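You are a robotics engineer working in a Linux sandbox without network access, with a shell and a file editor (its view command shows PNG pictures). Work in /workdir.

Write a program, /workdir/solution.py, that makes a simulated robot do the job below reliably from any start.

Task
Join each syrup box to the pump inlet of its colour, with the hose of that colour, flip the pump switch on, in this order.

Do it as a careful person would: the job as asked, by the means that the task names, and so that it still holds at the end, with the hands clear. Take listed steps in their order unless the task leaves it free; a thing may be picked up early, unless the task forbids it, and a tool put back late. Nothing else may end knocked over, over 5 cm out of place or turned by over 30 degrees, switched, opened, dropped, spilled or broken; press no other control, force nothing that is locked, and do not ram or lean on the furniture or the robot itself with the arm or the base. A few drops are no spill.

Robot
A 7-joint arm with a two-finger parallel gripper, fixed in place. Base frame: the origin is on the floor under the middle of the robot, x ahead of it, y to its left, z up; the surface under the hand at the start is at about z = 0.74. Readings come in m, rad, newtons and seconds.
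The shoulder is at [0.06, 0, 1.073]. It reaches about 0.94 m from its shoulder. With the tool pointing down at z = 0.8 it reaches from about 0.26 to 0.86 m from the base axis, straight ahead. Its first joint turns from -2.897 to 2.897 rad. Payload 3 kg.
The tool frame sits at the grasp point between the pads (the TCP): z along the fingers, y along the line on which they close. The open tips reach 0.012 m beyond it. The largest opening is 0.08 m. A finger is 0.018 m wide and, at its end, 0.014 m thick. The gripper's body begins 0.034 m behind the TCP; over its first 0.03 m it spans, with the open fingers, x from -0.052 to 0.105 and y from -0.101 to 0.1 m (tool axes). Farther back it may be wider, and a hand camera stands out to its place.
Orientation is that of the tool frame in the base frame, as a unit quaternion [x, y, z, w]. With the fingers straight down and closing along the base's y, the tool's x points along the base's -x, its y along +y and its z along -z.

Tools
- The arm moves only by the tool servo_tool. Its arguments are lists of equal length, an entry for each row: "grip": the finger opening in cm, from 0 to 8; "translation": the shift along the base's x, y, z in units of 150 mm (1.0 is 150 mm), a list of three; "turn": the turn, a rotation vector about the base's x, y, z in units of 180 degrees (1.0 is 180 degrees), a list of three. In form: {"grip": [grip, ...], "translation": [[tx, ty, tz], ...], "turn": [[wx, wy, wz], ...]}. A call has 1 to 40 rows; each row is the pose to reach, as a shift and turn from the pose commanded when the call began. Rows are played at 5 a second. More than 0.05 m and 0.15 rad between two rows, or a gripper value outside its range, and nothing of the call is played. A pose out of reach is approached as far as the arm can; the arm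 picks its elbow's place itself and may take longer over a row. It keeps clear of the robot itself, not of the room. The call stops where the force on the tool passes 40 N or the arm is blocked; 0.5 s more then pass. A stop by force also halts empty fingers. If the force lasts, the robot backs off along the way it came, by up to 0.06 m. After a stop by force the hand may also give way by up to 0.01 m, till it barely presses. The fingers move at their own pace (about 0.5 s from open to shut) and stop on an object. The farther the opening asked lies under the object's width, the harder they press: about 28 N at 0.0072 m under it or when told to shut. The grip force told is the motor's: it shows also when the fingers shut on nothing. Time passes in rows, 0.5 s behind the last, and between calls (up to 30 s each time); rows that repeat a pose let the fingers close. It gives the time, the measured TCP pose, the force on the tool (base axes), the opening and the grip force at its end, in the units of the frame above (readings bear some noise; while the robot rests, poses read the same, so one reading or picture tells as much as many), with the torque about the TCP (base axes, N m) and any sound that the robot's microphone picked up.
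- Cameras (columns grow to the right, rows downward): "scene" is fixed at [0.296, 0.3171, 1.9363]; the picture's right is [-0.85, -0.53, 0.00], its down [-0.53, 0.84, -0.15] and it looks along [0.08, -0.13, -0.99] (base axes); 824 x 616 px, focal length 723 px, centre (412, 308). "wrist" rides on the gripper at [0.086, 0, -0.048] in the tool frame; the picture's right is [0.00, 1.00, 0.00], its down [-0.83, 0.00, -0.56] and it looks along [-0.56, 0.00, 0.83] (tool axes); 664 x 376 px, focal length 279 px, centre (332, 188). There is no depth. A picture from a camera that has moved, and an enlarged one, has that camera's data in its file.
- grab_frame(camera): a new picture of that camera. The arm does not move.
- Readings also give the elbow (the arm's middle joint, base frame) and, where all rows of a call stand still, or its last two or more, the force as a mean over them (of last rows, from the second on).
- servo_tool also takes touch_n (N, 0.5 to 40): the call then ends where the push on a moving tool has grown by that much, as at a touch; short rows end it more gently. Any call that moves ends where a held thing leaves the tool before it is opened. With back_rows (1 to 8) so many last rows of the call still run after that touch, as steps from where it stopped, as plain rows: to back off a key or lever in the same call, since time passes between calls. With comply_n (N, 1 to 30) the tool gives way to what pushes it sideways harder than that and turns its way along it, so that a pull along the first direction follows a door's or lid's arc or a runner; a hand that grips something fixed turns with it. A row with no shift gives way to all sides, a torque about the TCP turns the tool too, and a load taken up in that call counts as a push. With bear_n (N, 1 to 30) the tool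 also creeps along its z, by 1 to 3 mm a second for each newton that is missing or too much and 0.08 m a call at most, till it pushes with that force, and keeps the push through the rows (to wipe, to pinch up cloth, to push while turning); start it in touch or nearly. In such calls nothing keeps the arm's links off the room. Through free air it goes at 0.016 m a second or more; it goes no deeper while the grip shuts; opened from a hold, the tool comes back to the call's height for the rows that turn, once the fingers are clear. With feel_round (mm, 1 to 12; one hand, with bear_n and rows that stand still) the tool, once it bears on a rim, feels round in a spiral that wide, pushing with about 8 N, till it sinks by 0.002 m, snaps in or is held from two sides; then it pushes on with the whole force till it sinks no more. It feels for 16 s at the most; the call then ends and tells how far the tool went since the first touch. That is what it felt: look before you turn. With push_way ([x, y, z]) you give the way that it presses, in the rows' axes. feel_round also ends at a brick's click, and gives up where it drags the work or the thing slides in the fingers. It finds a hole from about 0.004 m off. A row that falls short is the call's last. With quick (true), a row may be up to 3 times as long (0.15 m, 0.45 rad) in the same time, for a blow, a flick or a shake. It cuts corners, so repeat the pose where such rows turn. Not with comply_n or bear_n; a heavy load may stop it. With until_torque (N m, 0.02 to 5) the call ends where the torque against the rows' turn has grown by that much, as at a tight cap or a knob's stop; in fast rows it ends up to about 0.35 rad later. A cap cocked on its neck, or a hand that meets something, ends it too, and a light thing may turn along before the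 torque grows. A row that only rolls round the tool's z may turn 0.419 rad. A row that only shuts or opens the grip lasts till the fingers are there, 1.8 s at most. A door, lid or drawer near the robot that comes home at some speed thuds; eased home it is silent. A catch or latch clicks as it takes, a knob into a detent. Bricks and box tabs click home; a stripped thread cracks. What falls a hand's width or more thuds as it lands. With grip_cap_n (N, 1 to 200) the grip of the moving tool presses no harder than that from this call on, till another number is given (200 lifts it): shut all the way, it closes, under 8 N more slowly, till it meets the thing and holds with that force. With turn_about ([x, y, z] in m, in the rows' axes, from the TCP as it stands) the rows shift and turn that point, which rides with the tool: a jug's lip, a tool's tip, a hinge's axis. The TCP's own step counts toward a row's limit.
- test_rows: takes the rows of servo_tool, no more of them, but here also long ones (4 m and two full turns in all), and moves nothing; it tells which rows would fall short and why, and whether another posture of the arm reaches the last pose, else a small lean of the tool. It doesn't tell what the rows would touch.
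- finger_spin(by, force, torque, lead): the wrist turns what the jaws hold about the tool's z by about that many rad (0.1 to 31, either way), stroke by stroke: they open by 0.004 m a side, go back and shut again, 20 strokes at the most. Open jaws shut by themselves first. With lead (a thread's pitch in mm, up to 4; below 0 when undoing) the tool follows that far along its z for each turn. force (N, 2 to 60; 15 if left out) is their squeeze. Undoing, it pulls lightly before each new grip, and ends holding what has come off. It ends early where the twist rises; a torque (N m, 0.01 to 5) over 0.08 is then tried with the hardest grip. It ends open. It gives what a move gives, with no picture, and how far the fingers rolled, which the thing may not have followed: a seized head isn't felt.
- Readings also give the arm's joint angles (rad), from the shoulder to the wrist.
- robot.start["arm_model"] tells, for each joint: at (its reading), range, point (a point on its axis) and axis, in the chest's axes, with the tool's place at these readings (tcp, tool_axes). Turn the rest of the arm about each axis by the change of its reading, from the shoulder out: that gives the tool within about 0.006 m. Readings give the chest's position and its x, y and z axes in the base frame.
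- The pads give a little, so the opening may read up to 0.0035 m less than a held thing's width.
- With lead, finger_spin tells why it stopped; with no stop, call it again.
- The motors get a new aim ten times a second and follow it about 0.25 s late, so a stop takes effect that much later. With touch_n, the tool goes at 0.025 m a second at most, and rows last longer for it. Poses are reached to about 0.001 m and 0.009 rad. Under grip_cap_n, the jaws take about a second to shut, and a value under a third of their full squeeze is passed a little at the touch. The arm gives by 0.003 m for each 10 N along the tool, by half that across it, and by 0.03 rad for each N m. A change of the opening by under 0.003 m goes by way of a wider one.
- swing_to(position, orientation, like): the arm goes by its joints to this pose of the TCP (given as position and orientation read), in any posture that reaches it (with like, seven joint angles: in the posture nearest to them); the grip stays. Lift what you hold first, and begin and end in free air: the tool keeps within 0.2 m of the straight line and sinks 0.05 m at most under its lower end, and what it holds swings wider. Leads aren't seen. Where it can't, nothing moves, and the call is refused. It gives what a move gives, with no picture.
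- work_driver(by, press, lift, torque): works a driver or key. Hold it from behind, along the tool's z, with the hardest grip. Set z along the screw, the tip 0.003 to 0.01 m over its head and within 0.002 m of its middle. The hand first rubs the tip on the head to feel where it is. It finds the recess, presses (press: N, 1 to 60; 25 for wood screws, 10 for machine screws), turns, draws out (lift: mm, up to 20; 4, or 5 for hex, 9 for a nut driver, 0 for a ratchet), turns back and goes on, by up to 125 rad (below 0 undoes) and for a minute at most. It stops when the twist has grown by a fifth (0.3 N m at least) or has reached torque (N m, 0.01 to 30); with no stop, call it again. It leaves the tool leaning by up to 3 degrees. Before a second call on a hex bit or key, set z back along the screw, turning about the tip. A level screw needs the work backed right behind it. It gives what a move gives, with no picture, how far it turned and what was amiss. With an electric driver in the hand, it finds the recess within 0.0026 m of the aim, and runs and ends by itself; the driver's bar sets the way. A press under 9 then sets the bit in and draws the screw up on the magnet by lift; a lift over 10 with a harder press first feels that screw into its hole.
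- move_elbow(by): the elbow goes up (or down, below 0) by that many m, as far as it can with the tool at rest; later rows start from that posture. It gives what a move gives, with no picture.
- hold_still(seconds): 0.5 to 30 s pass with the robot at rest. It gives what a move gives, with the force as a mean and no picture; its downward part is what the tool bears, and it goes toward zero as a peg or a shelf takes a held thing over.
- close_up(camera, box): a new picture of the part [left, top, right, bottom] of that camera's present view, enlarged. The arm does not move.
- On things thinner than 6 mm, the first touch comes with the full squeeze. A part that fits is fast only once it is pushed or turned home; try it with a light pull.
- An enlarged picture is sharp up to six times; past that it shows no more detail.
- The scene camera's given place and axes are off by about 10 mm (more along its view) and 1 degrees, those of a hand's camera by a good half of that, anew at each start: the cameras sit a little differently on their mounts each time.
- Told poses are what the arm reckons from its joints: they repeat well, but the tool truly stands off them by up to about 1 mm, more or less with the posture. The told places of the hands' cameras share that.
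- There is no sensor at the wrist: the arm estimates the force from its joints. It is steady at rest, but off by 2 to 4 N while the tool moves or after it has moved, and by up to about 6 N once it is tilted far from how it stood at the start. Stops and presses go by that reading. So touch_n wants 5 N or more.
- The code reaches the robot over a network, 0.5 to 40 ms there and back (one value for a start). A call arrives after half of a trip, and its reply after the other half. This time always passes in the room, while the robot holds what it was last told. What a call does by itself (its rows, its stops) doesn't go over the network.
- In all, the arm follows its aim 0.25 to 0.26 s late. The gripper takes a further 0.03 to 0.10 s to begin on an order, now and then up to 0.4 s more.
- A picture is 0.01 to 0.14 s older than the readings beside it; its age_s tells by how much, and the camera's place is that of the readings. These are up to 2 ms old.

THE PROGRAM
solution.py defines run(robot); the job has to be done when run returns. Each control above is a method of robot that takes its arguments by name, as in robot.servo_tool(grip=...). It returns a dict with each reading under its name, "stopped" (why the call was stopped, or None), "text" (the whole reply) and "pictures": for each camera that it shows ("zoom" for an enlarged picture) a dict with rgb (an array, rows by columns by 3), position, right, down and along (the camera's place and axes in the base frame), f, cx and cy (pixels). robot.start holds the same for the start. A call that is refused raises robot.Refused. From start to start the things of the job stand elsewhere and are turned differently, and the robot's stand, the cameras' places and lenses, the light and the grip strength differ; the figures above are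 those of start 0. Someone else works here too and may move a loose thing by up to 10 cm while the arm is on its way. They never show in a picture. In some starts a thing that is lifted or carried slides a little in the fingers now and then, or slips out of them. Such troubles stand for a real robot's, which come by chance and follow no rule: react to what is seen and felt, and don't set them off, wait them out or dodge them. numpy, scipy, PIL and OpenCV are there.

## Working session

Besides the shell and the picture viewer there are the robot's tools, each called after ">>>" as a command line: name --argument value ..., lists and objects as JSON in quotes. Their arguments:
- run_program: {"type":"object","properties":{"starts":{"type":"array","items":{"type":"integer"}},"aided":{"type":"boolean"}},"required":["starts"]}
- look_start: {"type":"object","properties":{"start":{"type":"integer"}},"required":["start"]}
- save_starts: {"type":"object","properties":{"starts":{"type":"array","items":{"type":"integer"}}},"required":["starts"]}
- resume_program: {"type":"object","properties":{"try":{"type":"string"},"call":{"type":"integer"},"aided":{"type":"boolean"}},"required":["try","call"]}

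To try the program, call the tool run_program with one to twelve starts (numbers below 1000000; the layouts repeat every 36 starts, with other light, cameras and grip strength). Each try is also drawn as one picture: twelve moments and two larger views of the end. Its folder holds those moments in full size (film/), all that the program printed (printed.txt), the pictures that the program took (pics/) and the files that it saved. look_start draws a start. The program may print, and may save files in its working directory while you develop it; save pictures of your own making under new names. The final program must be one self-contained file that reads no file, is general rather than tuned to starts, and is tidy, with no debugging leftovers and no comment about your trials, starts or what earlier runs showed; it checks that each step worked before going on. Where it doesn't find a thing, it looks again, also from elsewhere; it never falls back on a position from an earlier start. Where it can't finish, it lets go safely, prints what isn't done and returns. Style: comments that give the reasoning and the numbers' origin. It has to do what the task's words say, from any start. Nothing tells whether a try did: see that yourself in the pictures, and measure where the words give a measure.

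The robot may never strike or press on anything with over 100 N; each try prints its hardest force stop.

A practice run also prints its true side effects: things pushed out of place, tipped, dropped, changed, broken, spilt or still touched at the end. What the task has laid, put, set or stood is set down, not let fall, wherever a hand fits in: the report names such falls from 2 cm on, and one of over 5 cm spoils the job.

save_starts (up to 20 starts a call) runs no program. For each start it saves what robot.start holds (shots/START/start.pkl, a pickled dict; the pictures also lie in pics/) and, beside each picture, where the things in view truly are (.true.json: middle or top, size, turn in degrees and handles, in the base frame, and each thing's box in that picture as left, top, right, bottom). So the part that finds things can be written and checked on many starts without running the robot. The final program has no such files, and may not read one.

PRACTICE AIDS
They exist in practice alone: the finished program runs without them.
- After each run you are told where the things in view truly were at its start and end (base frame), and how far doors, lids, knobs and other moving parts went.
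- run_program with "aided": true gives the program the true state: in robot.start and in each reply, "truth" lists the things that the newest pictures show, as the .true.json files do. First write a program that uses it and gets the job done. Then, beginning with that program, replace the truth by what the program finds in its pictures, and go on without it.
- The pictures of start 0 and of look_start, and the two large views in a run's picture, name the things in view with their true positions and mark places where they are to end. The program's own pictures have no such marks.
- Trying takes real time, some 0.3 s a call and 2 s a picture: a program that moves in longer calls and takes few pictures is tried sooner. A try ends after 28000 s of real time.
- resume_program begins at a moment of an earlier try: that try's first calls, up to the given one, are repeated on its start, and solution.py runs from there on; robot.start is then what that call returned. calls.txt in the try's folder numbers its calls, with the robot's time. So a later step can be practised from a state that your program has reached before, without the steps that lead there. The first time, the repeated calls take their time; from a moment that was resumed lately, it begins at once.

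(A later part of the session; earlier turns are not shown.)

```bash
cd /workdir && cat src/h_job.py
```

```text
# ---------------------------------------------------------------------------------------------------- The job

TOUCH = 6                      # N; the force reading wanders by up to 4 N while the arm moves
# The openings at which the soft pads hold a 16 mm plug and an 8 mm hose; other readings mean none, or two things.
ON_PLUG, ON_HOSE = (0.0125, 0.0175), (0.003, 0.0095)
# Turns of the hand, as swing and tilt in degrees, that shed a loop of hose. From the camera's stalk it drops when
# the camera is lowered and swung round; from the ledge over a finger's pad when the hand is twisted.
OFF_CAMERA = np.array([(45, 45), (-45, 45), (70, 45)])
OFF_FINGER = np.array([(90, 0), (-90, 0), (140, 0), (-140, 0)])


class Job:
    def __init__(self, robot):
        self.robot, self.arm = robot, Arm(robot)
        self.eyes = Eyes(robot, self.arm)
        DBG.eyes = self.eyes
        self.station = self.planner = None
        self.resting_place = None   # where to put down what the hand holds, should the step fail
        self.misses = Counter()     # looks that came to nothing; each moves the next look aside
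        self.switched = False

    def aside(self, subject):
        return (0, 0.08, -0.12)[self.misses[subject] % 3]

    def persist(self, step, *arguments):
        """Does a step, and up to twice more if it goes wrong."""
        for left in (2, 1, 0):
            try:
                return step(*arguments)
            except Trouble:
                DBG.trouble()
                self.misses[step] += 1
                self.let_go()
                if not left:
                    raise

    def set_up(self):
        self.arm.set_grip(OPENING)
        station = Station(locate_row(self.robot, self.eyes, self.misses[self.set_up]))
        centre_row(self.eyes, station)
        calibrate(self.eyes, station, 0.3 * self.aside(self.set_up))
        self.station, self.arm.gap = station, station.gap
        for side in (1, -1):
            self.square_up(side)
        self.planner = Planner(self.arm, station)

    def square_up(self, side):
        """Measures the boxes of one side. One that stands so far out of line that the hand cannot get at its
        neighbour's spout is nudged back, only as far as needed: to 14 mm and 11 degrees out of line."""
        station, arm, row = self.station, self.arm, self.station.row
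        for _ in range(4):
            measure_boxes(self.eyes, station, side)
            faces = [station.ports[colour, "box"] for colour in station.colours(side)]
            poses = [pose_at(face.world([-GRIP_BEHIND - PLUG_HALF, 0, PORT_Z + PLUG_RADIUS]), face.yaw, TILTS["box"])
                     for face in faces]
            if station.clearance(np.array(poses), plugs=False).min() > 0.003:
                return
            face = min(faces, key=lambda face: row.local(face.world(grid([0], [-BOX_HALF, BOX_HALF], [0])))[:, 0].min())
            skew, height = side * (face.yaw - row.yaw), PORT_Z + 0.047  # the shut fingers pass over the spout
            if skew > np.radians(14):
                # A slanting push at its corner turns a box by about 7 rad for each metre.
                spot, way = face.world([0, side * 0.032, height]), heading(face.yaw + side * np.radians(50))
                length = min((skew - np.radians(11)) / 6.9, 0.03)
            else:
                spot, way = face.world([0, side * 0.014 * np.sign(skew), height]), heading(face.yaw)
                length = np.clip(-0.014 - row.local(face.origin)[0], 0.003, 0.03)
            DBG.log('push', side, np.degrees(skew), length)
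            # Leaning 35 degrees, the tips' corner is 15 mm ahead of and 14 mm beside the TCP, and leads the body.
            touch = pose_at(spot - row.axes @ [0.015, side * 0.014 * np.sign(skew), 0], row.yaw, np.radians(35))
            arm.set_grip(0.0)
            arm.go(shifted(touch, -0.012 * row.axes[:, 0]), [shifted(touch, length * way)])
            # A box slides at 15 N; nearly twice that means that it is blocked.
            arm.move(touch, shifted(touch, (length + 0.002) * way), speed=0.015, touch_n=28)
            arm.move(shifted(arm.aim, -0.025 * row.axes[:, 0]), speed=0.05)
            arm.set_grip(OPENING)

    # Taking hold and letting go

    def lower(self, pose):
        """Goes down to a pose at the table, the last 2 cm by touch; tells by how much something stopped it short."""
        arm = self.arm
        if arm.aim[2] > pose[2] + 0.02:
            arm.travel(shifted(pose, 0.02 * UP), [pose])
        arm.move(pose, speed=0.015, touch_n=TOUCH)
        return arm.pose[2] - pose[2]

    def straddle(self, pose, slack):
        """Sets the open fingers down. One that lands on another hose draws it aside by opening on it, pressed down
        by 1.5 mm, which is 5 N. What stands over 2 cm high is no hose on the table."""
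        arm, self.resting_place = self.arm, pose
        for _ in range(3):
            short = self.lower(pose)
            if short <= slack:
                return
            if short > 0.02:
                break
            DBG.log('SPREAD %.4f' % short)
            arm.move(shifted(arm.pose, -0.0015 * UP))
            arm.set_grip(0.06)
            DBG.both(self, 'spread')
            arm.move(shifted(pose, (short + 0.015) * UP))
            arm.set_grip(OPENING)
        raise Trouble("the fingers came down on something")

    def carry(self, goal, then=()):
        arm = self.arm
        if arm.aim[2] < CARRY:
            arm.travel(shifted(arm.aim, (CARRY - arm.aim[2]) * UP), speed=0.08)
        arm.swing(goal, then, aside=-0.07 * self.station.row.axes[:, 0])

    def let_go(self):
        """Sets down what the hand holds, at its resting place or else right below, and takes the hand away."""
        arm, place = self.arm, self.resting_place
        self.resting_place = None
        if place is not None and arm.grip == 0 and arm.width > ON_HOSE[0]:
            try:
                if np.linalg.norm((place - arm.aim)[:2]) > 0.01:
                    self.carry(shifted(place, 0.06 * UP), [place])
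                self.lower(shifted(place, 0.001 * UP))
            except Trouble:
                arm.move(shifted(arm.aim, (TABLE + 0.017 - arm.aim[2]) * UP), speed=0.025, touch_n=TOUCH)
            DBG.both(self, 'down')
        arm.set_grip(OPENING)
        if place is not None:
            # A bent hose wedges itself between the fingers; they open wide once they are over its neighbours.
            arm.move(shifted(arm.aim, 0.016 * UP), speed=0.08)
            arm.set_grip(0.06)
            self.rise_free([*OFF_FINGER, *OFF_CAMERA], look=True)
            DBG.both(self, 'released')

    def rises(self, *way):
        """Takes the hand along the way by touch, and tells whether nothing held it back."""
        return self.arm.move(*way, touch_n=TOUCH) or "force" not in (self.arm.reply["stopped"] or "")

    def rise_free(self, turns, back=0.0, look=False):
        """Takes the empty hand up. A loop of hose may hang on it and would pull its plugs out: a taut one is felt
        and is slackened by 3 cm, a slack one is seen and is taken down again. The hand then makes one of the turns
        after another, until the loop has dropped off."""
        arm, station = self.arm, self.station
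        low = shifted(arm.aim, 0.04 * UP + back)
        top = arm.over(low)
        free = self.rises(low, top)
        slack = low if free else shifted(arm.aim, max(low[2] - arm.aim[2], -0.03) * UP)
        for swing, tilt in np.radians(turns):
            if free:
                if not (look and arm.aim[2] > CRUISE - 0.01 and shows_lifted_hose(self.eyes.look(), station)):
                    break
                DBG.log('RIDING')
                arm.move(top)
            DBG.log('HOOKED')
            DBG.both(self, 'hooked')
            for retreat in np.arange(0.004, 0.07, 0.01):
                leaning = pose_at(slack[:3] - retreat * station.row.axes[:, 0], slack[3], tilt)
                way = [slack, leaning, leaning - [0, 0, 0, swing, 0, 0]]
                if station.clearance(np.array(steps_along(way, 0.01, 0.1))).min() > 0.004:
                    arm.move(slack, speed=0.06)
                    arm.move(*way[1:], speed=0.05, touch_n=10)
                    free = self.rises(arm.over(arm.aim))
                    break
        if not free:
            arm.move(slack, speed=0.06)
            raise Caught("the hand is caught in a hose")
        arm.grip = OPENING

    def turn_back(self, way):
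        """Takes a taut hose back on the way by which it came; any other way might pull on it harder."""
        steps = steps_along(way, 0.01, 0.1)
        passed = np.argmin([np.linalg.norm((step - self.arm.aim)[:3]) for step in steps])
        self.arm.move(*steps[:passed][::-1], speed=0.06)

    def move_hose(self, end, way):
        arm, grip = self.arm, way[0]
        on_plug = np.linalg.norm(grip[:2] - end.plug.centre[:2]) < 0.025
        arm.go(shifted(grip, 0.06 * UP), way)
        self.straddle(grip, 0.004)
        arm.set_grip(0.0)
        if not ON_HOSE[0] < arm.width < (ON_PLUG if on_plug else ON_HOSE)[1]:
            raise Trouble("the fingers did not close on the hose alone")
        # The move ends before it pulls with the 11 N that would undo a plug. Over 6.5 mm a second hose may be in
        # the fingers, and the way leaves no slack for that one. Long rows keep each part of the way in one call,
        # as the force counts anew from each.
        gently = dict(speed=0.1, touch_n=TOUCH if arm.width > 0.0065 and not on_plug else 8)
        if not arm.move(*way[1:3], **gently):
            self.turn_back(way)
            raise Trouble("the hose was held down")
        place = way[-1].copy()
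        if not arm.move(*way[3:-1], **gently):
            DBG.log('GIVE')
            # What is gained is kept: the hose is given 2 cm and laid down there, turned as planned.
            place[:2] = (arm.aim[:3] + 0.02 * heading(bearing(end.root - arm.aim[:3])))[:2]
            above = shifted(place, 0.02 * UP)
            if self.station.clearance(place) < 0.005 or not (arm.is_clear([arm.aim, above])
                                                             and arm.move(above, **gently)):
                self.turn_back(way)
                raise Trouble("the hose was held back")
        self.resting_place = place
        self.planner.fallen[end.port] += end.hanging
        self.let_go()

    # Joining a plug

    def take_plug(self, end):
        """Measures the plug from two close views and grips it. Tells where the front of its body is in the tool's
        axes, and the hand's tilt at which it is level."""
        arm, eyes, plug = self.arm, self.eyes, end.plug
        pose = end.grip(plug)
        above = raised(pose, pose[2] + 0.115)
        # Only a slanting view shows the plug's slope, and a turned hand has its camera almost over the plug.
        slanting = shifted(grips_at(plug.centre, pose[3], TILTS[end.kind], GRIP_BEHIND), 0.08 * UP)
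        if (end.turned and self.station.clearance(slanting) > 0.02
                and arm.reaches(raised(slanting, CRUISE), slanting, pose)):
            above = slanting
        whole = arm.reaches(raised(above, CRUISE), above, *end.journey())
        arm.go(above, end.journey() if whole else [pose])
        views = [eyes.look_at(plug.centre, 0.03)]
        arm.travel(shifted(pose, 0.045 * UP), [pose])
        views.append(eyes.look_at(plug.centre, 0.03))
        fitted = fit_plug(views, end.colour, plug)
        DBG.fit(views, plug, fitted)
        if fitted is None or np.linalg.norm(fitted.centre - plug.centre) > 0.012:
            raise Trouble("the plug is not where it was seen")
        # The hand follows the plug's slope as far as its camera stays off the table; a port forgives 5 degrees more.
        tilt = min(TILTS[end.kind] + fitted.pitch, np.radians(32))
        if not np.radians(-15) <= fitted.pitch <= tilt - TILTS[end.kind] + np.radians(5):
            raise Trouble("the plug lies too steeply")
        pose = end.grip(fitted, tilt)
        pose[2] = max(pose[2], fitted.world([-GRIP_BEHIND, 0, 0])[2] + 0.007)
        if self.station.clearance(pose) < 0.001:
            raise Trouble("the plug lies too near the boxes")
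        self.straddle(pose, 0.0025)
        arm.set_grip(0.0)
        if not ON_PLUG[0] < arm.width < ON_PLUG[1]:
            raise Trouble("the fingers did not close on the plug alone")
        front = (fitted.world([PLUG_HALF, 0, 0]) - arm.pose[:3]) @ attitude(arm.pose)
        # The closing fingers bring the plug to their middle. Less tilt would put the hand's body on the box.
        return front * [1, 0, 1], max(tilt - fitted.pitch, TILTS[end.kind] - np.radians(0.5))

    def aim_at(self, port):
        """The port's middle as the hand's camera sees it from just before it, where the errors of the arm are the
        same as at the port. None if less than a quarter of its ring shows there."""
        face = self.station.ports[port]
        radius = INLET_RING if port[1] == "inlet" else BOX_RING
        centre = face.world(PORT_Z * UP)
        view = self.eyes.look_at(centre, 0.028)
        for _, _, pixels in find_rings(view, face, radius, (-0.006, 0.007), (-0.006, 0.007)):
            if len(pixels) >= 15:
                def misfit(shift):
                    errors = ring_misfit(view, pixels, Frame(face.world(shift), face.yaw), radius, PORT_Z + shift[2])
                    # One view hardly tells nearer from higher, but a port can only slide, not rise.
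                    return np.r_[muted(errors, 0.3), shift * [300, 100, 800]]

                fit = least_squares(misfit, np.zeros(3), x_scale=1e-3)
                DBG.log('aim', port, len(pixels), np.round(fit.x * 1e3, 1), (abs(fit.fun) < muted(0.3, 0.3)).sum())
                if (abs(fit.fun) < muted(0.3, 0.3)).sum() >= 15:
                    return centre + face.axes @ fit.x
        return None

    def snapped(self, since):
        return any("snap" in sound for sound in self.arm.sounds[since:])

    def push_home(self, flush, way):
        """Pushes on in steps of 2 mm until the latch snaps, which takes up to 14 N. At 22 N the plug would slide
        in the fingers."""
        arm = self.arm
        heard, rest = len(arm.sounds), arm.force @ way
        arm.move(shifted(flush, -0.006 * way), speed=0.01, touch_n=10)
        for _ in range(10):
            if self.snapped(heard) or rest - arm.force @ way > 19 or (arm.pose - flush)[:3] @ way > 0.008:
                break
            arm.move(shifted(arm.aim, 0.002 * way))
        return self.snapped(heard)

    def feel_home(self, flush, way):
        """For a tip that stands on the port's rim: feels round for the hole, and pushes home from there."""
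        arm = self.arm
        DBG.hand(self, 'stuck')
        DBG.log('FEEL')
        arm.move(shifted(flush, -(TIP_LENGTH + 0.002) * way), speed=0.02)
        heard = len(arm.sounds)
        arm.play([arm.aim] * 4, bear_n=10, feel_round=5, push_way=way.tolist())
        arm.aim = arm.pose
        return self.snapped(heard) or self.push_home(shifted(arm.aim, ((flush - arm.aim)[:3] @ way) * way), way)

    def back_off(self, way):
        """Draws a plug back from its port, unless the latch still snaps as the push is eased. A step of 2 mm
        changes the force by some 7 N, too little to undo it again."""
        arm = self.arm
        heard = len(arm.sounds)
        for _ in range(14):
            if not self.snapped(heard):
                arm.move(shifted(arm.aim, -0.002 * way))
        return self.snapped(heard)

    def join(self, end):
        arm, port = self.arm, end.port
        face = self.station.ports[port]
        way = face.axes[:, 0]
        front, tilt = self.take_plug(end)
        DBG.hand(self, 'held')
        # The pose at which the plug's body is flush with the port's face.
        flush = about_face(pose_at(face.world(PORT_Z * UP), face.yaw, tilt), end.turned)
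        flush = shifted(flush, -attitude(flush) @ front)
        if not self.station.anchor(end.colour):
            # The other end may come to hang over the edge, so the plug must not go back toward it.
            self.resting_place = shifted(flush, -0.062 * way + (self.resting_place[2] - flush[2]) * UP)
        # From 5 cm before and above the port, the camera sees it under the held plug.
        self.carry(shifted(flush, 0.052 * UP - 0.048 * way), [shifted(flush, -0.02 * way), shifted(flush, 0.01 * way)])
        DBG.hand(self, 'carried')
        if arm.width < ON_PLUG[0]:
            raise Trouble("the plug slipped out")
        seen = None if end.turned else self.aim_at(port)
        if seen is not None:
            flush = shifted(flush, seen - face.world(PORT_Z * UP))
        elif end.kind == "box":
            raise Trouble("the box is not where it was")
        before = shifted(flush, -(TIP_LENGTH + 0.006) * way)
        if not arm.move(shifted(before, 0.025 * UP), before, before, speed=0.06):
            raise Trouble("the way to the port was blocked")
        if not (self.push_home(flush, way) or self.feel_home(flush, way) or self.back_off(way)):
            raise Trouble("the plug did not latch")
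        self.station.seated.add(port)
        self.resting_place = None
        # The push ends first. Then the fingers open no wider than fits between plugs 4 cm apart.
        arm.move(arm.pose)
        arm.set_grip(0.023)
        DBG.log('SEATED', port)
        # The camera is swung toward the inside of the hose's loop first.
        inward = np.sign((end.root - face.origin) @ face.axes[:, 1])
        self.rise_free([*OFF_CAMERA * [inward, 1], *OFF_FINGER], -0.008 * way)

    # Working through the hoses

    def plug_shows(self, view, port):
        """Whether the port's colour shows where the top of a joined plug would be."""
        body = self.station.ports[port].world(grid([-0.027, -0.024, -0.021], [-0.003, 0, 0.003], [PORT_Z + 0.004]))
        hue, saturation, value = np.median(view.sample(view.hsv, body, cv2.INTER_NEAREST), 0)
        card = all(low < x < high for x, (low, high) in zip((hue, saturation, value), CARDBOARD))
        return saturation > 0.22 and label_of(hue, saturation * value) == LABELS[port[0]] and not card

    def look_over(self, side):
        """Maps one side of the table. A joined plug that shows neither there nor from close by is struck off."""
        station = self.station
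        table = survey(self.eyes, station, side, self.aside(side))
        for port in sorted(port for port in station.seated if station.side_of(port[0]) == side):
            if any(self.plug_shows(view, port) for view in table.views):
                continue
            DBG.log('not shown', port)
            if port[1] == "box":
                measure_boxes(self.eyes, station, side)
            else:
                measure_pump(self.eyes, station)
            face = station.ports[port]
            self.arm.go_near(pose_at(face.world([0, 0, 0.96]), face.yaw, np.radians(-15)))
            if not self.plug_shows(self.eyes.look_at(face.world(PORT_Z * UP), 0.05), port):
                DBG.log('LOST', port)
                station.seated.discard(port)
                table = TableMap(table.views, station)
        return table

    def work(self, side, fewest, may_move=True):
        """Joins the hoses of one side until none has so many free ends any more. Three hoses need a move and a
        join each; after ten steps the other side has its turn, which may also clear the way."""
        station, planner = self.station, self.planner
        for _ in range(10):
            if not station.unfinished(fewest, side):
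                return
            try:
                table = self.look_over(side)
                end, way = planner.choose(table, station.unfinished(fewest, side), may_move)
                if end is None:
                    self.misses[side] += may_move
                    return
                (planner.moves if way else planner.joins)[end.port] += 1
                planner.tried.append(way[0][:3] if way else end.plug.centre)
                if way is None:
                    DBG.log('JOIN', end.port)
                    self.square_up(side)
                    if end.kind == "inlet" and planner.joins[end.port] > 1:
                        measure_pump(self.eyes, station)
                    self.join(end)
                else:
                    DBG.log('MOVE', end.port)
                    self.move_hose(end, way)
            except Trouble:
                DBG.trouble()
                self.let_go()

    def connect(self):
        """One end of every hose is joined before any second end, since a hose joined at both ends would arch over
        loose ones. The inner ends of the two sides overlap, so a plug that lies free on the right goes first."""
        self.work(-1, 2, may_move=False)
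        for _ in range(5):
            for side, fewest in ((1, 2), (-1, 2), (-1, 1), (1, 1)):
                self.work(side, fewest)
            for side in (1, -1):
                self.persist(self.look_over, side)
            if len(self.station.seated) == len(self.station.ports):
                return
        raise Trouble("not all plugs could be joined")

    # The switch

    def find_knob(self):
        """Where to take the red slider on the pump's top, in the pump's frame."""
        pump = self.station.pump
        self.arm.go_near(pose_at(pump.world([0.02, 0.3 * self.aside(self.switch_on), 0.96]), pump.yaw, np.radians(-12)))
        top = grid(np.arange(120) * 0.0005, np.arange(-100, 100) * 0.0005, [KNOB_TOP])
        view = self.eyes.look_at(pump.world(top[[0, -1]]), 0.01)
        labels = view.sample(view.labels(), pump.world(top).reshape(120, 200, 3), cv2.INTER_NEAREST)
        red = top[labels.ravel() == LABELS["red"]]
        if len(red) < 300:  # a quarter of its top
            raise Trouble("the switch was not found")
        DBG.log('knob', len(red), np.percentile(red[:, 0], [2, 98]), np.median(red[:, 1]))
        # Its front face shows red as well, so only its far end is sure. The fingers go half their width from there.
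        return np.percentile(red[:, 0], 98) - 0.009, np.median(red[:, 1])

    def switch_on(self):
        """The slider rests 16 mm to the left of the pump's middle at OFF, and 16 mm to the right at ON. The open
        fingers go round it with their tips 5 mm over the pump, and push it over by touch."""
        arm, pump = self.arm, self.station.pump
        u, v = self.find_knob()
        if v > -0.012:
            around, over = (pose_at(pump.world([u, at, PUMP_TOP + 0.017]), pump.yaw, 0.0) for at in (v, -0.023))
            arm.go(shifted(around, 0.03 * UP), [around])
            if not arm.move(around, speed=0.025, touch_n=TOUCH):
                raise Trouble("the fingers came down on the switch")
            arm.move(over, speed=0.012, touch_n=14)
            arm.move(shifted(arm.pose, 0.004 * pump.axes[:, 1]))
            if self.find_knob()[1] > -0.012:
                raise Trouble("the switch did not stay at ON")
        self.switched = True

    def stand_clear(self):
        self.let_go()
        self.arm.go_near(shifted(self.arm.aim, max(CRUISE + 0.12 - self.arm.aim[2], 0) * UP))

    def left_undone(self):
        seated = self.station.seated if self.station else ()
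        plugs = [f"the {colour} hose at its {kind}" for colour in HUES for kind in TILTS
                 if (colour, kind) not in seated]
        return plugs + ([] if self.switched else ["the pump switch"])


def run(robot):
    job = Job(robot)
    try:
        try:
            job.persist(job.set_up)
            job.connect()
            job.persist(job.switch_on)
        except (Trouble, robot.Refused) as trouble:
            print("Stopped:", trouble)
        job.stand_clear()
    except (Trouble, Caught, robot.Refused) as trouble:
        print("Stopped:", trouble)
    undone = job.left_undone()
    print("Not done: " + ", ".join(undone) if undone else "All six hoses are joined and the pump is on.")
    DBG.end(job)
```

```bash
cd /workdir && cat src/a_base.py src/c_arm.py
```

```text
"""Joins each syrup box to the pump inlet of its colour with the hose of that colour, then switches the pump on.

The pump and the six boxes stand in a row with their ports toward the robot, and the hoses lie before them.
1. Find the row, calibrate the hand camera on the white rings round the inlets, and measure the boxes' spouts.
2. Over and over: map the hoses from two views, then plug in a plug that lies free, or move a hose so that one
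   does. Each step starts from new pictures, so a hose that was moved or has slipped is simply found again.
   A plug counts as joined when its latch is heard to snap, and for as long as later pictures show it in its port.
3. With all twelve plugs joined, slide the switch to ON and look that it stays there.

Units are m, rad and N. The row's frame has its origin on the floor under the middle of the pump's front, with
u into the boxes, v along the row to the left and z up. A pose is [x, y, z, yaw, tilt, roll] in the base frame:
the fingers lean from straight down by the tilt toward the yaw, with the camera trailing behind them.
"""
from collections import Counter
from itertools import combinations

import cv2
import numpy as np
from scipy.optimize import least_squares
from scipy.sparse.csgraph import dijkstra
from scipy.spatial import cKDTree
from scipy.spatial.transform import Rotation

# ---------------------------------------------------------------------------------------------- The equipment
# Sizes are measured on the equipment. Where anything stands, and which colour is where, comes from the pictures.

TABLE = 0.74
BOX_TOP, BOX_DEPTH, BOX_HALF, LABEL_DEPTH = 0.89, 0.20, 0.043, 0.05
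PUMP_TOP, PUMP_DEPTH, PUMP_HALF, KNOB_TOP = 0.84, 0.20, 0.125, 0.856
ROW_HALF = 0.395                                       # half the pump and three boxes of 0.09 m
PORT_Z = 0.785
INLET_SLOTS = (-0.10, -0.06, -0.02, 0.02, 0.06, 0.10)  # the inlets' places along the pump
INLET_RING, BOX_RING = 0.01475, 0.01665                # radii of the white lines round the ports
PLUG_RADIUS, BODY_RADIUS = 0.008, 0.0077               # a plug's eight-sided body: over its corners, and on average
PLUG_HALF, TIP_LENGTH, FERRULE_RADIUS = 0.015, 0.012, 0.005

# Hues in degrees, against the table as white. Brown is a dull orange, so chroma alone tells those two apart.
HUES = {"red": (-20, 7), "brown": (7, 37), "orange": (7, 37), "yellow": (37, 70),
        "green": (85, 160), "blue": (195, 250)}
ORANGE_CHROMA = 0.37
CARDBOARD = ((24, 42), (0.25, 0.66), (0.60, 1.5))      # ranges of hue, saturation and value
UNSEEN, BARE = 0, 1
LABELS = {colour: k for k, colour in enumerate(HUES, 2)}


class Trouble(Exception):
    """A step did not work; whatever the hand holds must be put down before the next."""


class Caught(Exception):
    """The hand hangs in a hose, and any further move would tear the hose out."""


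# --------------------------------------------------------------------------------------------------- Geometry

UP = np.array([0.0, 0.0, 1.0])


def heading(angle):
    return np.array([np.cos(angle), np.sin(angle), 0.0])


def bearing(vectors):
    return np.arctan2(vectors[..., 1], vectors[..., 0])


def turn(axis, angle):
    return Rotation.from_rotvec(np.asarray(axis, float) * angle).as_matrix()


def spun(points, yaws):
    """The points turned about the upright axis, once for each of the yaws."""
    cos, sin = np.cos(yaws)[..., None], np.sin(yaws)[..., None]
    x, y, z = np.atleast_2d(points).T
    return np.stack([cos * x - sin * y, sin * x + cos * y, z + 0 * cos], -1)


def wrap(angle):
    return (angle + np.pi) % (2 * np.pi) - np.pi


def grid(*axes):
    """All combinations of the values, one in each row."""
    return np.stack(np.meshgrid(*axes, indexing="ij"), -1).reshape(-1, len(axes))


def muted(errors, scale):
    """Errors for a least-squares fit in which those far over this scale count little, as in Cauchy's loss. What is
    known beforehand can then stand beside them at its full weight."""
    return scale * np.sign(errors) * np.sqrt(np.log1p((errors / scale) ** 2))


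class Frame:
    """An upright frame with its origin on the floor."""

    def __init__(self, origin, yaw):
        self.origin, self.yaw = np.array([origin[0], origin[1], 0.0]), yaw
        self.axes = turn(UP, yaw)

    def world(self, local):
        return np.asarray(local, float) @ self.axes.T + self.origin

    def local(self, world):
        return (np.asarray(world, float) - self.origin) @ self.axes


# --------------------------------------------------------------------------------------------------- Pictures

def disc(diameter):
    return cv2.getStructuringElement(cv2.MORPH_ELLIPSE, (diameter, diameter))


def label_of(hue, chroma):
    labels = np.full(np.shape(hue), BARE)
    for colour, (low, high) in HUES.items():
        labels[(hue >= low) & (hue < high)] = LABELS[colour]
    return np.where((labels == LABELS["orange"]) & (chroma < ORANGE_CHROMA), LABELS["brown"], labels)


class View:
    """A picture freed of its colour cast, with its camera. The mount is the camera's shift and turn from its
    told place, in its own axes."""

    def __init__(self, picture, white=None, mount=None):
        self.rgb = picture["rgb"]
        self.told_origin = np.array(picture["position"], float)
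        self.told_axes = np.array([picture[k] for k in ("right", "down", "along")], float).T
        self.f, self.centre = picture["f"], np.array([picture["cx"], picture["cy"]], float)
        self.size = np.array(self.rgb.shape[1::-1])
        self.remount(np.zeros(6) if mount is None else mount)
        self.balance(self.guess_white() if white is None else white)

    def remount(self, mount):
        self.origin = self.told_origin + self.told_axes @ mount[:3]
        self.axes = self.told_axes @ Rotation.from_rotvec(mount[3:]).as_matrix()

    def guess_white(self):
        """Until the table's place is known, the palest quarter of the picture stands in for it."""
        pixels = self.rgb[::4, ::4].reshape(-1, 3).astype(float)
        pale = pixels[pixels.min(1) >= np.percentile(pixels.min(1), 75)]
        return np.median(pale, 0)

    def balance(self, white):
        self.white = white
        self.image = cv2.GaussianBlur(self.rgb.astype(np.float32), (0, 0), 0.6) / np.float32(white)
        self.hsv = cv2.cvtColor(self.image, cv2.COLOR_RGB2HSV)
        # Hues run from -60 to 300 degrees, so that red is in one piece.
        self.hsv[..., 0] = (self.hsv[..., 0] + 60) % 360 - 60

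    def labels(self, blur=5):
        """The colour of each pixel. A blurred edge is cut where the saturation has fallen to half."""
        hue, saturation, value = np.moveaxis(self.hsv, -1, 0)
        chroma = saturation * value
        strongest = cv2.dilate(saturation, disc(blur))
        # Shadows on the table stay under this saturation, and the grain of dark things under this chroma.
        painted = (saturation > 0.5 * strongest) & (strongest > 0.27) & (chroma > 0.07)
        # Gloss pales a stripe in the middle of a plug.
        painted |= (cv2.morphologyEx(np.uint8(painted), cv2.MORPH_CLOSE, disc(9)) > 0) & (saturation > 0.17)
        chroma = cv2.dilate(chroma, disc(blur))
        # The same gloss turns brown toward red, but leaves it duller than red is.
        return np.where(painted, label_of(hue + 6 * (chroma < 0.28), chroma), BARE).astype(np.uint8)

    def project(self, points):
        local = (np.asarray(points, float) - self.origin) @ self.axes
        return self.centre + self.f * local[..., :2] / np.maximum(local[..., 2:], 1e-6)

    def on_plane(self, pixels, point, normal):
        rays = (np.asarray(pixels, float) - self.centre) / self.f @ self.axes[:, :2].T + self.axes[:, 2]
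        return self.origin + rays * (((point - self.origin) @ normal) / (rays @ normal))[..., None]

    def pick(self, image, points):
        """The image's values at a list of points of any length; 0 outside the picture."""
        pixels = self.project(points)
        columns, rows = np.clip(pixels, 0, self.size - 1).astype(int).T
        return image[rows, columns] * ((pixels >= 0) & (pixels < self.size)).all(1)

    def sample(self, image, points, blend=cv2.INTER_LINEAR):
        """The image's values at an array of points, blended between pixels."""
        # Pixel k covers k to k + 1, so its middle is at k + 0.5.
        pixels = np.clip(self.project(points) - 0.5, -1e4, 1e4).astype(np.float32)
        shape = pixels.shape[:-1]
        pixels = pixels.reshape(-1, shape[-1], 2)
        values = cv2.remap(image, pixels[..., 0], pixels[..., 1], blend)
        return values.reshape(shape + image.shape[2:])


# ---------------------------------------------------------------------------------------------------- The arm

SHOULDER = np.array([0.06, 0.0, 1.073])
MAST = np.array([-0.167, 0.162])            # the post on the robot's own stand, which the elbow can reach
POINTING_DOWN = np.diag([-1.0, 1.0, -1.0])
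CRUISE = BOX_TOP + 0.05                     # at this height of the TCP the whole hand passes over the boxes
# Points on the outside of the hand, in the tool's axes.
HAND = np.concatenate([
    grid([-0.02, 0.02], np.linspace(-0.1, 0.1, 21), [-0.037]),       # the body's face
    grid([-0.03, 0.03], np.linspace(-0.1, 0.1, 11), [-0.07, -0.1]),  # the body farther back
    grid([-0.052], [-0.02, 0, 0.02], [-0.045, -0.085]),              # the block opposite the camera
    grid([0.07, 0.105], [-0.015, 0.015], [-0.053, -0.085]),          # the camera
    grid([-0.009, 0.009], [-0.028, 0.028], [0.012]),                 # the finger tips at the working opening
    spun([0.05, 0, -0.11], np.arange(8) * np.pi / 4)[:, 0],          # the wrist
])


def attitude(pose):
    """The tool's axes at a pose, or at each of an array of poses."""
    turns = Rotation.from_euler("ZXY", (pose[..., [3, 5, 4]] * [1, 1, -1]).reshape(-1, 3)).as_matrix()
    return turns.reshape(*pose.shape[:-1], 3, 3) @ POINTING_DOWN


def pose_at(position, yaw, tilt, roll=0.0):
    return np.array([*position, yaw, tilt, roll], float)


def pose_of(position, axes):
    yaw, roll, pitch = Rotation.from_matrix(axes @ POINTING_DOWN).as_euler("ZXY")
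    return pose_at(position, yaw, -pitch, roll)


def shifted(pose, shift):
    return pose + np.r_[shift, 0, 0, 0]


def hand_at(positions, axes):
    return HAND @ np.swapaxes(axes, -1, -2) + positions[..., None, :]


def azimuth_of(poses):
    return bearing(poses[..., :3] - SHOULDER)


def facing(poses):
    """The yaw against the arm's own direction, unwound to the span of the last joint: 45 +- 164 degrees."""
    return wrap(poses[..., 3] - azimuth_of(poses) - np.pi / 4) + np.pi / 4


def cramp(poses):
    """By how much the wrist, 0.207 m behind the TCP, is too near to the shoulder's upright axis. Within 0.33 m
    of it the elbow is folded almost to its end, unless it is swung to one side."""
    wrists = poses[..., :3] - 0.207 * attitude(poses)[..., 2]
    return np.maximum(0.33 - np.linalg.norm((wrists - SHOULDER)[..., :2], axis=-1), 0)


def raised(pose, height):
    """The pose at this height, and so far from the base that it is not cramped."""
    return shifted(pose, (height - pose[2]) * UP + cramp(pose) * heading(azimuth_of(pose)))


def steps_along(way, metres, radians):
    """Poses along straight lines through a list of poses, from its first on, in steps of at most this size."""
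    steps = []
    for start, goal in zip(way, way[1:]):
        change = goal - start
        change[3] = wrap(change[3])
        count = max(np.linalg.norm(change[:3]) / metres, abs(change[3:]).sum() / radians, 1)
        steps += [start + change * share for share in np.linspace(0, 1, int(np.ceil(count)) + 1)[1:]]
    return steps


class Joints:
    """The arm's kinematics, from its own model. The spare joint is used to choose postures from which a whole
    step can be done without meeting the end of a joint."""

    def __init__(self, start):
        model = start["arm_model"]
        chest, axes = np.array(start["chest position"]), np.array(start["chest axes"]).T
        self.zero = np.array(model["at"])
        self.low, self.high = np.array(model["range"]).T
        self.low[3] += 0.3  # a straight elbow could not move the tool along the arm
        self.axes = np.array(model["axis"]) @ axes.T
        self.axes /= np.linalg.norm(self.axes, axis=1, keepdims=True)
        self.points = np.array(model["point"]) @ axes.T + chest
        self.tcp = axes @ model["tcp"] + chest
        self.tool = axes @ np.array(model["tool_axes"]).T

    def forward(self, angles):
        """The TCP, the tool's axes, and each joint's axis and a point on it."""
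        turns = Rotation.from_rotvec(self.axes * (angles - self.zero)[:, None]).as_matrix()
        rotation, shift = np.eye(3), np.zeros(3)
        axes, points = [], []
        for step, axis, point in zip(turns, self.axes, self.points):
            axes.append(rotation @ axis)
            points.append(rotation @ point + shift)
            shift = shift + rotation @ (point - step @ point)
            rotation = rotation @ step
        return rotation @ self.tcp + shift, rotation @ self.tool, np.array(axes), np.array(points)

    def pose(self, angles):
        return pose_of(*self.forward(angles)[:2])

    def margins(self, angles, axes, points):
        """How far the joints are from their ends, the elbow from the mast and the forearm's bracket from the
        shoulder's drum (0.1 m counts as 1 rad), and how fast each joint changes that."""
        margins, rates = [angles - self.low, self.high - angles], [np.eye(7), -np.eye(7)]
        bracket = points[4] + 0.12 * axes[5]
        drum = points[1] + np.clip((bracket - points[1]) @ axes[1], -0.1, 0.1) * axes[1]
        for point, other, movers in ((points[3], np.r_[MAST, points[3, 2]], [1, 1, 1, 0, 0, 0, 0]),
                                     (bracket, drum, [0, 1, 1, 1, 1, 0, 0])):
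            # The middles of these parts are 0.1 m apart when they touch.
            distance = np.linalg.norm(point - other)
            margins.append([10 * (distance - 0.1)])
            rates.append(10 * np.cross(axes, point - points) @ (point - other) / distance * movers)
        return np.concatenate(margins), np.vstack(rates)

    def solve(self, pose, like, liking, turn_weight=1e5):
        """Joint angles for a pose and their least margin, which is -1 if the pose is not reached. Damped least
        squares weighs the pose first, then margins of 0.28 rad, then the likeness to the given angles."""
        goal, angles = attitude(pose), like.copy()
        scale = np.array([1e6] * 3 + [turn_weight] * 3)
        for _ in range(50):
            tcp, tool, axes, points = self.forward(angles)
            jacobian = np.c_[np.cross(axes, tcp - points), axes].T
            error = np.r_[pose[:3] - tcp, Rotation.from_matrix(goal @ tool.T).as_rotvec()]
            margins, rates = self.margins(angles, axes, points)
            lacking, rates = 0.28 - margins[margins < 0.28], rates[margins < 0.28]
            step = np.linalg.solve(jacobian.T * scale @ jacobian + 30 * rates.T @ rates + np.diag(liking + 0.5),
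                                   jacobian.T * scale @ error + 30 * rates.T @ lacking - liking * (angles - like))
            angles = angles + step * min(1, 0.4 / abs(step).max())
            if abs(step).max() < 2e-3:
                break
        # Reached means within 2 mm and, at the full weight of the turn, 0.02 rad.
        if np.linalg.norm(error[:3]) > 0.002 or turn_weight * error[3:] @ error[3:] > 40:
            return angles, -1.0
        return angles, margins.min()

    def follow(self, poses, angles):
        """The joint angles after going through these poses, and the least margin on the way."""
        margin = np.inf
        for pose in poses:
            if margin > 0:
                angles, left = self.solve(pose, angles, np.ones(7))
                margin = min(margin, left)
        return angles, margin

    def posture(self, poses, present):
        """Joint angles for the first pose from which the others follow, and their margin. The elbow is tried
        upright and swung to either side; given enough margin, a near and upright posture wins."""
        azimuth, roll = azimuth_of(poses[0]), -facing(poses[0])
        best = (-np.inf, present, -1.0)
        for elbow, wrist in ((0, 0), (0.4, 1.2), (-0.4, -1.2), (-0.5, 2.3), (0.8, -2.0), (1.0, 0), (-1.0, 0)):
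            like = np.array([azimuth - elbow, 0.5, elbow, 2.0, wrist, 0.6, roll - wrist])
            first, margin = self.solve(poses[0], like, np.array([0, 0, 1.0, 0, 0.3, 0, 0]))
            margin = min(margin, self.follow(poses[1:], first)[1])
            score = min(margin, 0.25) - 0.02 * np.linalg.norm(first - present) - 0.03 * first[2] ** 2
            if margin > 0 and score > best[0]:
                best = (score, first, margin)
            if margin > 0.4:
                break
        return best[1:]


class Arm:
    """Moves to poses in the base frame. Short, exact moves go by the servo's rows; long ones by swings of the
    joints, each checked beforehand against the boxes, the pump and the table."""

    def __init__(self, robot):
        self.robot, self.reply = robot, robot.start
        self.joints = Joints(robot.start)
        self.aim = self.pose  # the pose last commanded, from which the servo's rows count
        # How far points are from anything solid. Until the row is known, all under the boxes' tops counts as solid.
        self.gap = lambda points: points[..., 2] - BOX_TOP
        self.grip = min(robot.start["gripper_width"], 0.08)
        self.sounds, self.refusals, self.random = [], 0, np.random.default_rng(0)

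    @property
    def pose(self):
        return pose_of(self.reply["position"], Rotation.from_quat(self.reply["orientation"]).as_matrix())

    @property
    def angles(self):
        return np.array(self.reply["joint angles"])

    @property
    def force(self):
        return np.array(self.reply["wrist_force"])

    @property
    def width(self):
        return self.reply["gripper_width"]

    def rows(self, poses):
        """The poses in the servo's units: cm, 150 mm and 180 degrees."""
        back = attitude(self.aim).T
        return dict(grip=[100 * self.grip] * len(poses),
                    translation=[((p[:3] - self.aim[:3]) / 0.15).tolist() for p in poses],
                    turn=[(Rotation.from_matrix(attitude(p) @ back).as_rotvec() / np.pi).tolist() for p in poses])

    def note(self, reply, goal):
        """Takes in a reply, and tells whether the goal was reached."""
        self.reply = reply
        if reply.get("heard"):
            self.sounds.append(str(reply["heard"]))
        arrived = not reply["stopped"] and not any("out of reach" in key for key in reply)
        self.aim = goal if arrived else self.pose
        DBG.arm(self)
        return arrived

    def play(self, poses, **options):
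        # Twenty rows of 0.14 rad keep a call under half a turn, where its rotation vectors would flip.
        for k in range(0, len(poses), 20):
            part = poses[k:k + 20]
            if not self.note(self.robot.servo_tool(**self.rows(part), **options), part[-1]):
                return False
        return True

    def move(self, *goals, speed=0.12, **options):
        """Straight lines through the goals. Rows come five a second and may turn 0.15 rad."""
        return self.play(steps_along([self.aim, *goals], speed / 5, 0.14), **options)

        self.grip = opening
        self.play([self.aim])

    def reaches(self, *poses):
        return self.joints.posture(poses, self.angles)[1] > 0.06

    def posture(self, poses):
        angles, margin = self.joints.posture(poses, self.angles)
        DBG.log('swing', np.round(angles, 1), 'margin %.2f' % margin)
        if margin <= 0:
            raise Trouble("a pose is out of reach")
        return angles

    def is_clear(self, way):
        """Whether the hand stays 6 mm clear along straight lines, or as clear as at their ends."""
        poses = np.array([way[0], *steps_along(way, 0.005, 0.05)])
        gaps = self.gap(hand_at(poses[:, :3], attitude(poses))).min(1)
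        return gaps.min() >= min(0.006, *gaps[[0, -1]] - 0.002)

    def over(self, pose):
        """The pose at cruising height from which a straight line leads to this one. Where a box keeps a cramped
        hand from moving outward, it stays right above, and is more upright there if the joints can follow that."""
        high, above = raised(pose, CRUISE), shifted(pose, (CRUISE - pose[2]) * UP)
        if self.is_clear([pose, high]):
            return high
        upright = pose_at(above[:3], pose[3], 0.4 * pose[4])
        return upright if self.reaches(upright, pose) else above

    def sweep(self, postures):
        """The places of the TCP in these postures, and how far the arm is from all else: the hand from the
        solids and from the 4 cm in which hoses lie, the 5 cm thick links from the solids, the arm from itself."""
        states = [self.joints.forward(angles) for angles in postures]
        margins = [self.joints.margins(angles, *state[2:])[0][-2:].min() for angles, state in zip(postures, states)]
        tcps, axes, _, points = map(np.array, zip(*states))
        hand = hand_at(tcps, axes)
        return tcps, np.min([np.minimum(self.gap(hand), hand[..., 2] - TABLE - 0.04).min(1),
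                             self.gap(points[:, 3:5]).min(1) - 0.05, 0.025 + 0.1 * np.array(margins)], 0)

    def swing_once(self, pose, like):
        try:
            reply = self.robot.swing_to(position=pose[:3].tolist(), like=like.tolist(),
                                        orientation=Rotation.from_matrix(attitude(pose)).as_quat().tolist())
        except self.robot.Refused:
            DBG.log('refused', np.round(like, 2))
            self.refusals += 1
            return False
        if not self.note(reply, pose):
            raise Trouble("a swing was stopped")
        return True

    def try_swing(self, end, stray, goal=None):
        """Turns the joints evenly to end, if the arm stays 2.5 cm clear (or as clear as where it is, or at the
        goal), strays no farther from the straight line, and sinks less than the 5 cm that the robot allows."""
        tcps, gaps = self.sweep(np.linspace(self.angles, end, 13))
        wanted = min(0.025, gaps[0] - 0.002, np.inf if goal is None else gaps[-1] - 0.002)
        return (gaps.min() >= wanted and tcps[:, 2].min() > min(tcps[0, 2], tcps[-1, 2]) - 0.04
                and np.linalg.norm(tcps - np.linspace(tcps[0], tcps[-1], 13), axis=1).max() < stray
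                and self.swing_once(self.joints.pose(end) if goal is None else goal, end))

    def roam(self, goal, then=()):
        """Any clear way for the empty hand, to a posture from which the poses in then follow: straight for the
        joints, else through a more upright posture, else through random ones, with more leeway at each attempt."""
        end, joints, self.refusals = self.posture([goal, *then]), self.joints, 0
        for attempt in range(240):
            middle = (self.angles + end) / 2
            upright = np.array([azimuth_of((self.aim + goal) / 2), -0.2, 0, 1.9, 0, 1.4, middle[6]])
            middle += attempt % 4 / 3 * (upright - middle) + (attempt % 40 > 3) * self.random.normal(0, 0.4, 7)
            middle = np.clip(middle, joints.low + 0.1, joints.high - 0.1)
            way = np.r_[np.linspace(self.angles, middle, 9)[1:], np.linspace(middle, end, 9)[1:]]
            tcps, gaps = self.sweep([self.angles, *way])
            stray = cKDTree(np.linspace(tcps[0], tcps[-1], 20)).query(tcps)[0].max()
            if (gaps.min() < min(0.025, *gaps[[0, -1]] - 0.002) or stray > 0.2 + 0.002 * attempt
                    or tcps[:, 2].min() < tcps[[0, -1], 2].min() - 0.04):
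                way = []
            # The robot refuses a swing that strays 0.2 m, so each goes only as far along the way as it will take.
            while len(way):
                if self.try_swing(end, 0.15, goal):
                    return
                reached = (k for k in range(len(way) - 2, -1, -1) if self.try_swing(way[k], 0.15))
                way = way[next(reached, len(way)) + 1:]
            if self.refusals > 20:
                # Close by the mast the robot refuses almost any swing, while the servo still leads away from there.
                step, self.refusals = steps_along([self.aim, goal], 0.1, 0.5)[0], 0
                if self.is_clear([self.aim, step]):
                    self.move(step)
            elif attempt % 40 == 39:
                self.rise(0.06)
        self.by_rows(goal, 0.2 * UP)

    def rise(self, height):
        """Straight up, with the hand leaning as the joints like it."""
        DBG.log('rise')
        for share in (1, 0.5, 0.25):
            like, _ = self.joints.solve(shifted(self.aim, share * height * UP), self.angles, np.ones(7), 10)
            if self.try_swing(like, 0.025):
                return

    def swing(self, goal, then=(), aside=0.2 * UP):
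        """A way within 2.5 cm of the straight line, as a tethered plug needs it, in the present posture if the
        poses in then allow that. A long way goes in stages, which bow aside where the line is blocked."""
        start, origin = self.angles, self.aim
        end, margin = self.joints.follow(steps_along([origin, goal], 0.1, 0.6), start)
        if margin < 0.03 or self.joints.follow(then, end)[1] < 0.03:
            DBG.log('fresh')
            end = self.posture([goal, *then])
        done = 0.0
        while not self.try_swing(end, 0.025, goal):
            for turn_weight, stride, detour in grid([10, 0.01], [0.5, 0.3, 0.15, 0.07], [0, 0.2, 0.5, 1]):
                share = done + max(stride * (1 - done), 0.05)
                pose, even = shifted(origin + (goal - origin) * share, detour * aside), start + (end - start) * share
                pose[3] = self.joints.pose(even)[3]
                like, _ = self.joints.solve(pose, even, np.ones(7), turn_weight)
                # A stage must also bring the joints on, or the last one would have to do all of that.
                gain = np.linalg.norm(self.angles - end) - np.linalg.norm(like - end)
                if (share < 1 and gain > 0.5 * (share - done) * np.linalg.norm(end - start)
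                        and self.try_swing(like, 0.025)):
                    done = share
                    break
            else:
                self.by_rows(goal, aside)
                return

    def by_rows(self, goal, aside):
        """Leaves the posture to the servo, on a clear way that the robot says it can follow."""
        DBG.log('swing by rows')
        straight = [self.aim, *steps_along([self.aim, goal], 0.01, 0.1)]
        ways = ([self.aim, shifted(straight[len(straight) // 2], detour * aside), goal] for detour in (0, 0.2, 0.5, 1))
        way = next(filter(self.is_clear, ways), None)
        if (way is None or self.robot.test_rows(**self.rows(steps_along(way, 0.04, 0.2)[-40:])).get("would fall short")
                or not self.move(*way[1:])):
            raise Trouble("the arm found no way")

    def travel(self, pose, then=(), speed=0.15):
        """A straight way through free air. Near the base the servo would fold the elbow to its end."""
        if cramp(pose) > 0.02:
            self.swing(pose, then)
        elif not self.move(pose, speed=speed):
            raise Trouble("the way was blocked")

    def go(self, pose, then=()):
        """Up to cruising height, across, and down to the pose."""
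        if self.aim[2] < CRUISE - 0.01 and not self.move(self.over(self.aim), speed=0.2):
            self.rise(max(CRUISE - self.aim[2], 0.02))
        if pose[2] >= CRUISE:
            self.roam(pose, then)
        else:
            self.roam(self.over(pose), [pose, *then])
            self.travel(pose, then)

    def go_near(self, pose):
        """A place to look from need not be exact: it is drawn toward the middle of the reach until it is in it."""
        for _ in range(15):
            if self.reaches(pose):
                break
            outward = (pose[:3] - SHOULDER) * [1, 1, 0]
            distance = np.linalg.norm(outward)
            pose = shifted(pose, 0.02 * outward / distance * np.sign(0.5 - distance))
        self.go(pose)
```

```bash
cd /workdir && cat lib.py t_plan.py sub.py build.sh final.sh; ls runs/043_start89 | head -60; tail -60 runs/043_start89/printed.txt
```

```text
import pickle,json,glob,time,sys,os
from mont import mont
exec(''.join(open(f).read() for f in sorted(glob.glob('/workdir/src/[a-z]_*.py'))+['/workdir/src/dbg.py']))
np.set_printoptions(precision=3,suppress=True,linewidth=220)
DBG.log=staticmethod(print)
def load_map(f):
    pics,white,mount,row,edge,ports,seated=pickle.load(open(f,'rb'))
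    st=Station(Frame(*row)); st.edge=edge; st.ports={k:Frame(*v) for k,v in ports.items()}; st.seated=seated
    return [View(P,white,mount) for P in pics],st
def load_pic(f,white=None,mount=None):
    P=json.load(open(f.replace('.png','.json'))); P['rgb']=cv2.imread(f)[...,::-1].copy()
    return View(P,white,mount)
from lib import *
from lib import _dbgdraw
import re
ims=[]
for f in sys.argv[1:]:
    class R: start=pickle.load(open('shots/%d/start.pkl'%(int(re.search(r'start(\d+)',f).group(1))%36),'rb'))
    arm=Arm(R)
    views,st=load_map(f); T=TableMap(views,st); P=Planner(arm,st); DBG.pair=_dbgdraw(T,st); DBG.last='tmp/x.png'
    side=np.sign(np.mean([st.row.local(w.origin)[1] for w in views])); print(f)
    free={c:sum((c,k) not in st.seated for k in TILTS) for c in HUES if st.side_of(c)==side}
    cs=[c for c in free if free[c]==2] or [c for c in free if free[c]]
    t=time.time(); e,way=P.choose(T,cs,True); print('  ->',e and e.port,way is not None,'%.1fs'%(time.time()-t))
    ims.append(DBG.pair[0])
mont(ims,3,520,'tmp/m.png')
def sub(f,a,b):
    f='src/'+f; s=open(f).read(); assert s.count(a)==1,(f,a,s.count(a)); open(f,'w').write(s.replace(a,b))
#!/bin/sh
cat src/a_base.py src/b_row.py src/c_arm.py src/e_map.py src/f_station.py src/g_plan.py src/h_job.py src/dbg.py "$@" > solution.py
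python3 -c "import ast;ast.parse(open('solution.py').read())"
#!/bin/sh
cat src/a_base.py src/b_row.py src/c_arm.py src/e_map.py src/f_station.py src/g_plan.py src/h_job.py | grep -v '^ *DBG\.' > solution.py
python3 -c "import ast;ast.parse(open('solution.py').read())"; grep -c DBG solution.py; awk 'length>120{print FILENAME": "FNR": "length}' solution.py; python3 -m pyflakes solution.py 2>/dev/null; wc solution.py
calls.txt
d000_map.pkl
d001_map.pkl
d003_map.pkl
d004_map.pkl
d006_map.pkl
d007_map.pkl
d009_map.pkl
d010_map.pkl
d012_map.pkl
d013_map.pkl
d015_map.pkl
d016_map.pkl
d017_map.pkl
d019_map.pkl
f002.jpg
f005.jpg
f008.jpg
f011.jpg
f014.jpg
f018.jpg
film
film.png
log.txt
m000.png
m001.png
m003.png
m004.png
m006.png
m007.png
m009.png
m010.png
m012.png
m013.png
m015.png
m016.png
m017.png
m019.png
pics
printed.txt
solution.py
solution.py:1357: RuntimeWarning: invalid value encountered in sqrt
  goals[:, :3] = root + np.sqrt(span ** 2 - 0.03 ** 2) * spun([1.0, 0, 0], spokes)[:, 0]
Traceback (most recent call last):
  File "solution.py", line 1829, in run
    job.connect()
    ~~~~~~~~~~~^^
  File "solution.py", line 1774, in connect
    self.work(side, fewest)
    ~~~~~~~~~^^^^^^^^^^^^^^
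  File "solution.py", line 1749, in work
    end, way = planner.choose(table, station.unfinished(fewest, side), may_move)
               ~~~~~~~~~~~~~~^^^^^^^^^^^^^^^^^^^^^^^^^^^^^^^^^^^^^^^^^^^^^^^^^^^
  File "solution.py", line 1215, in choose
    cost, way = (self.fetch if self.station.anchor(end.colour) else self.shift)(table, end)
                ~~~~~~~~~~~~~~~~~~~~~~~~~~~~~~~~~~~~~~~~~~~~~~~~~~~~~~~~~~~~~~~^^^^^^^^^^^^
  File "solution.py", line 1362, in fetch
    total = (grip_costs[k] + self.landing_costs(table, end, centres, tails) + awkward(goals)
                             ~~~~~~~~~~~~~~~~~~^^^^^^^^^^^^^^^^^^^^^^^^^^^^
  File "solution.py", line 1273, in landing_costs
    + 3 * shortfall(table.room(end.colour, grips_at(centres, yaws, 0.0), AROUND_PLUG), 0.04) ** 1.5
                    ~~~~~~~~~~^^^^^^^^^^^^^^^^^^^^^^^^^^^^^^^^^^^^^^^^^^^^^^^^^^^^^^^
  File "solution.py", line 859, in room
    return np.minimum(self.others[colour].query(points, distance_upper_bound=0.04)[0].min(-1), 0.04)
                      ~~~~~~~~~~~~~~~~~~~~~~~~~^^^^^^^^^^^^^^^^^^^^^^^^^^^^^^^^^^^
  File "scipy/spatial/_ckdtree.pyx", line 794, in scipy.spatial._ckdtree.cKDTree.query
ValueError: 'x' must be finite, check for nan or inf values
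```

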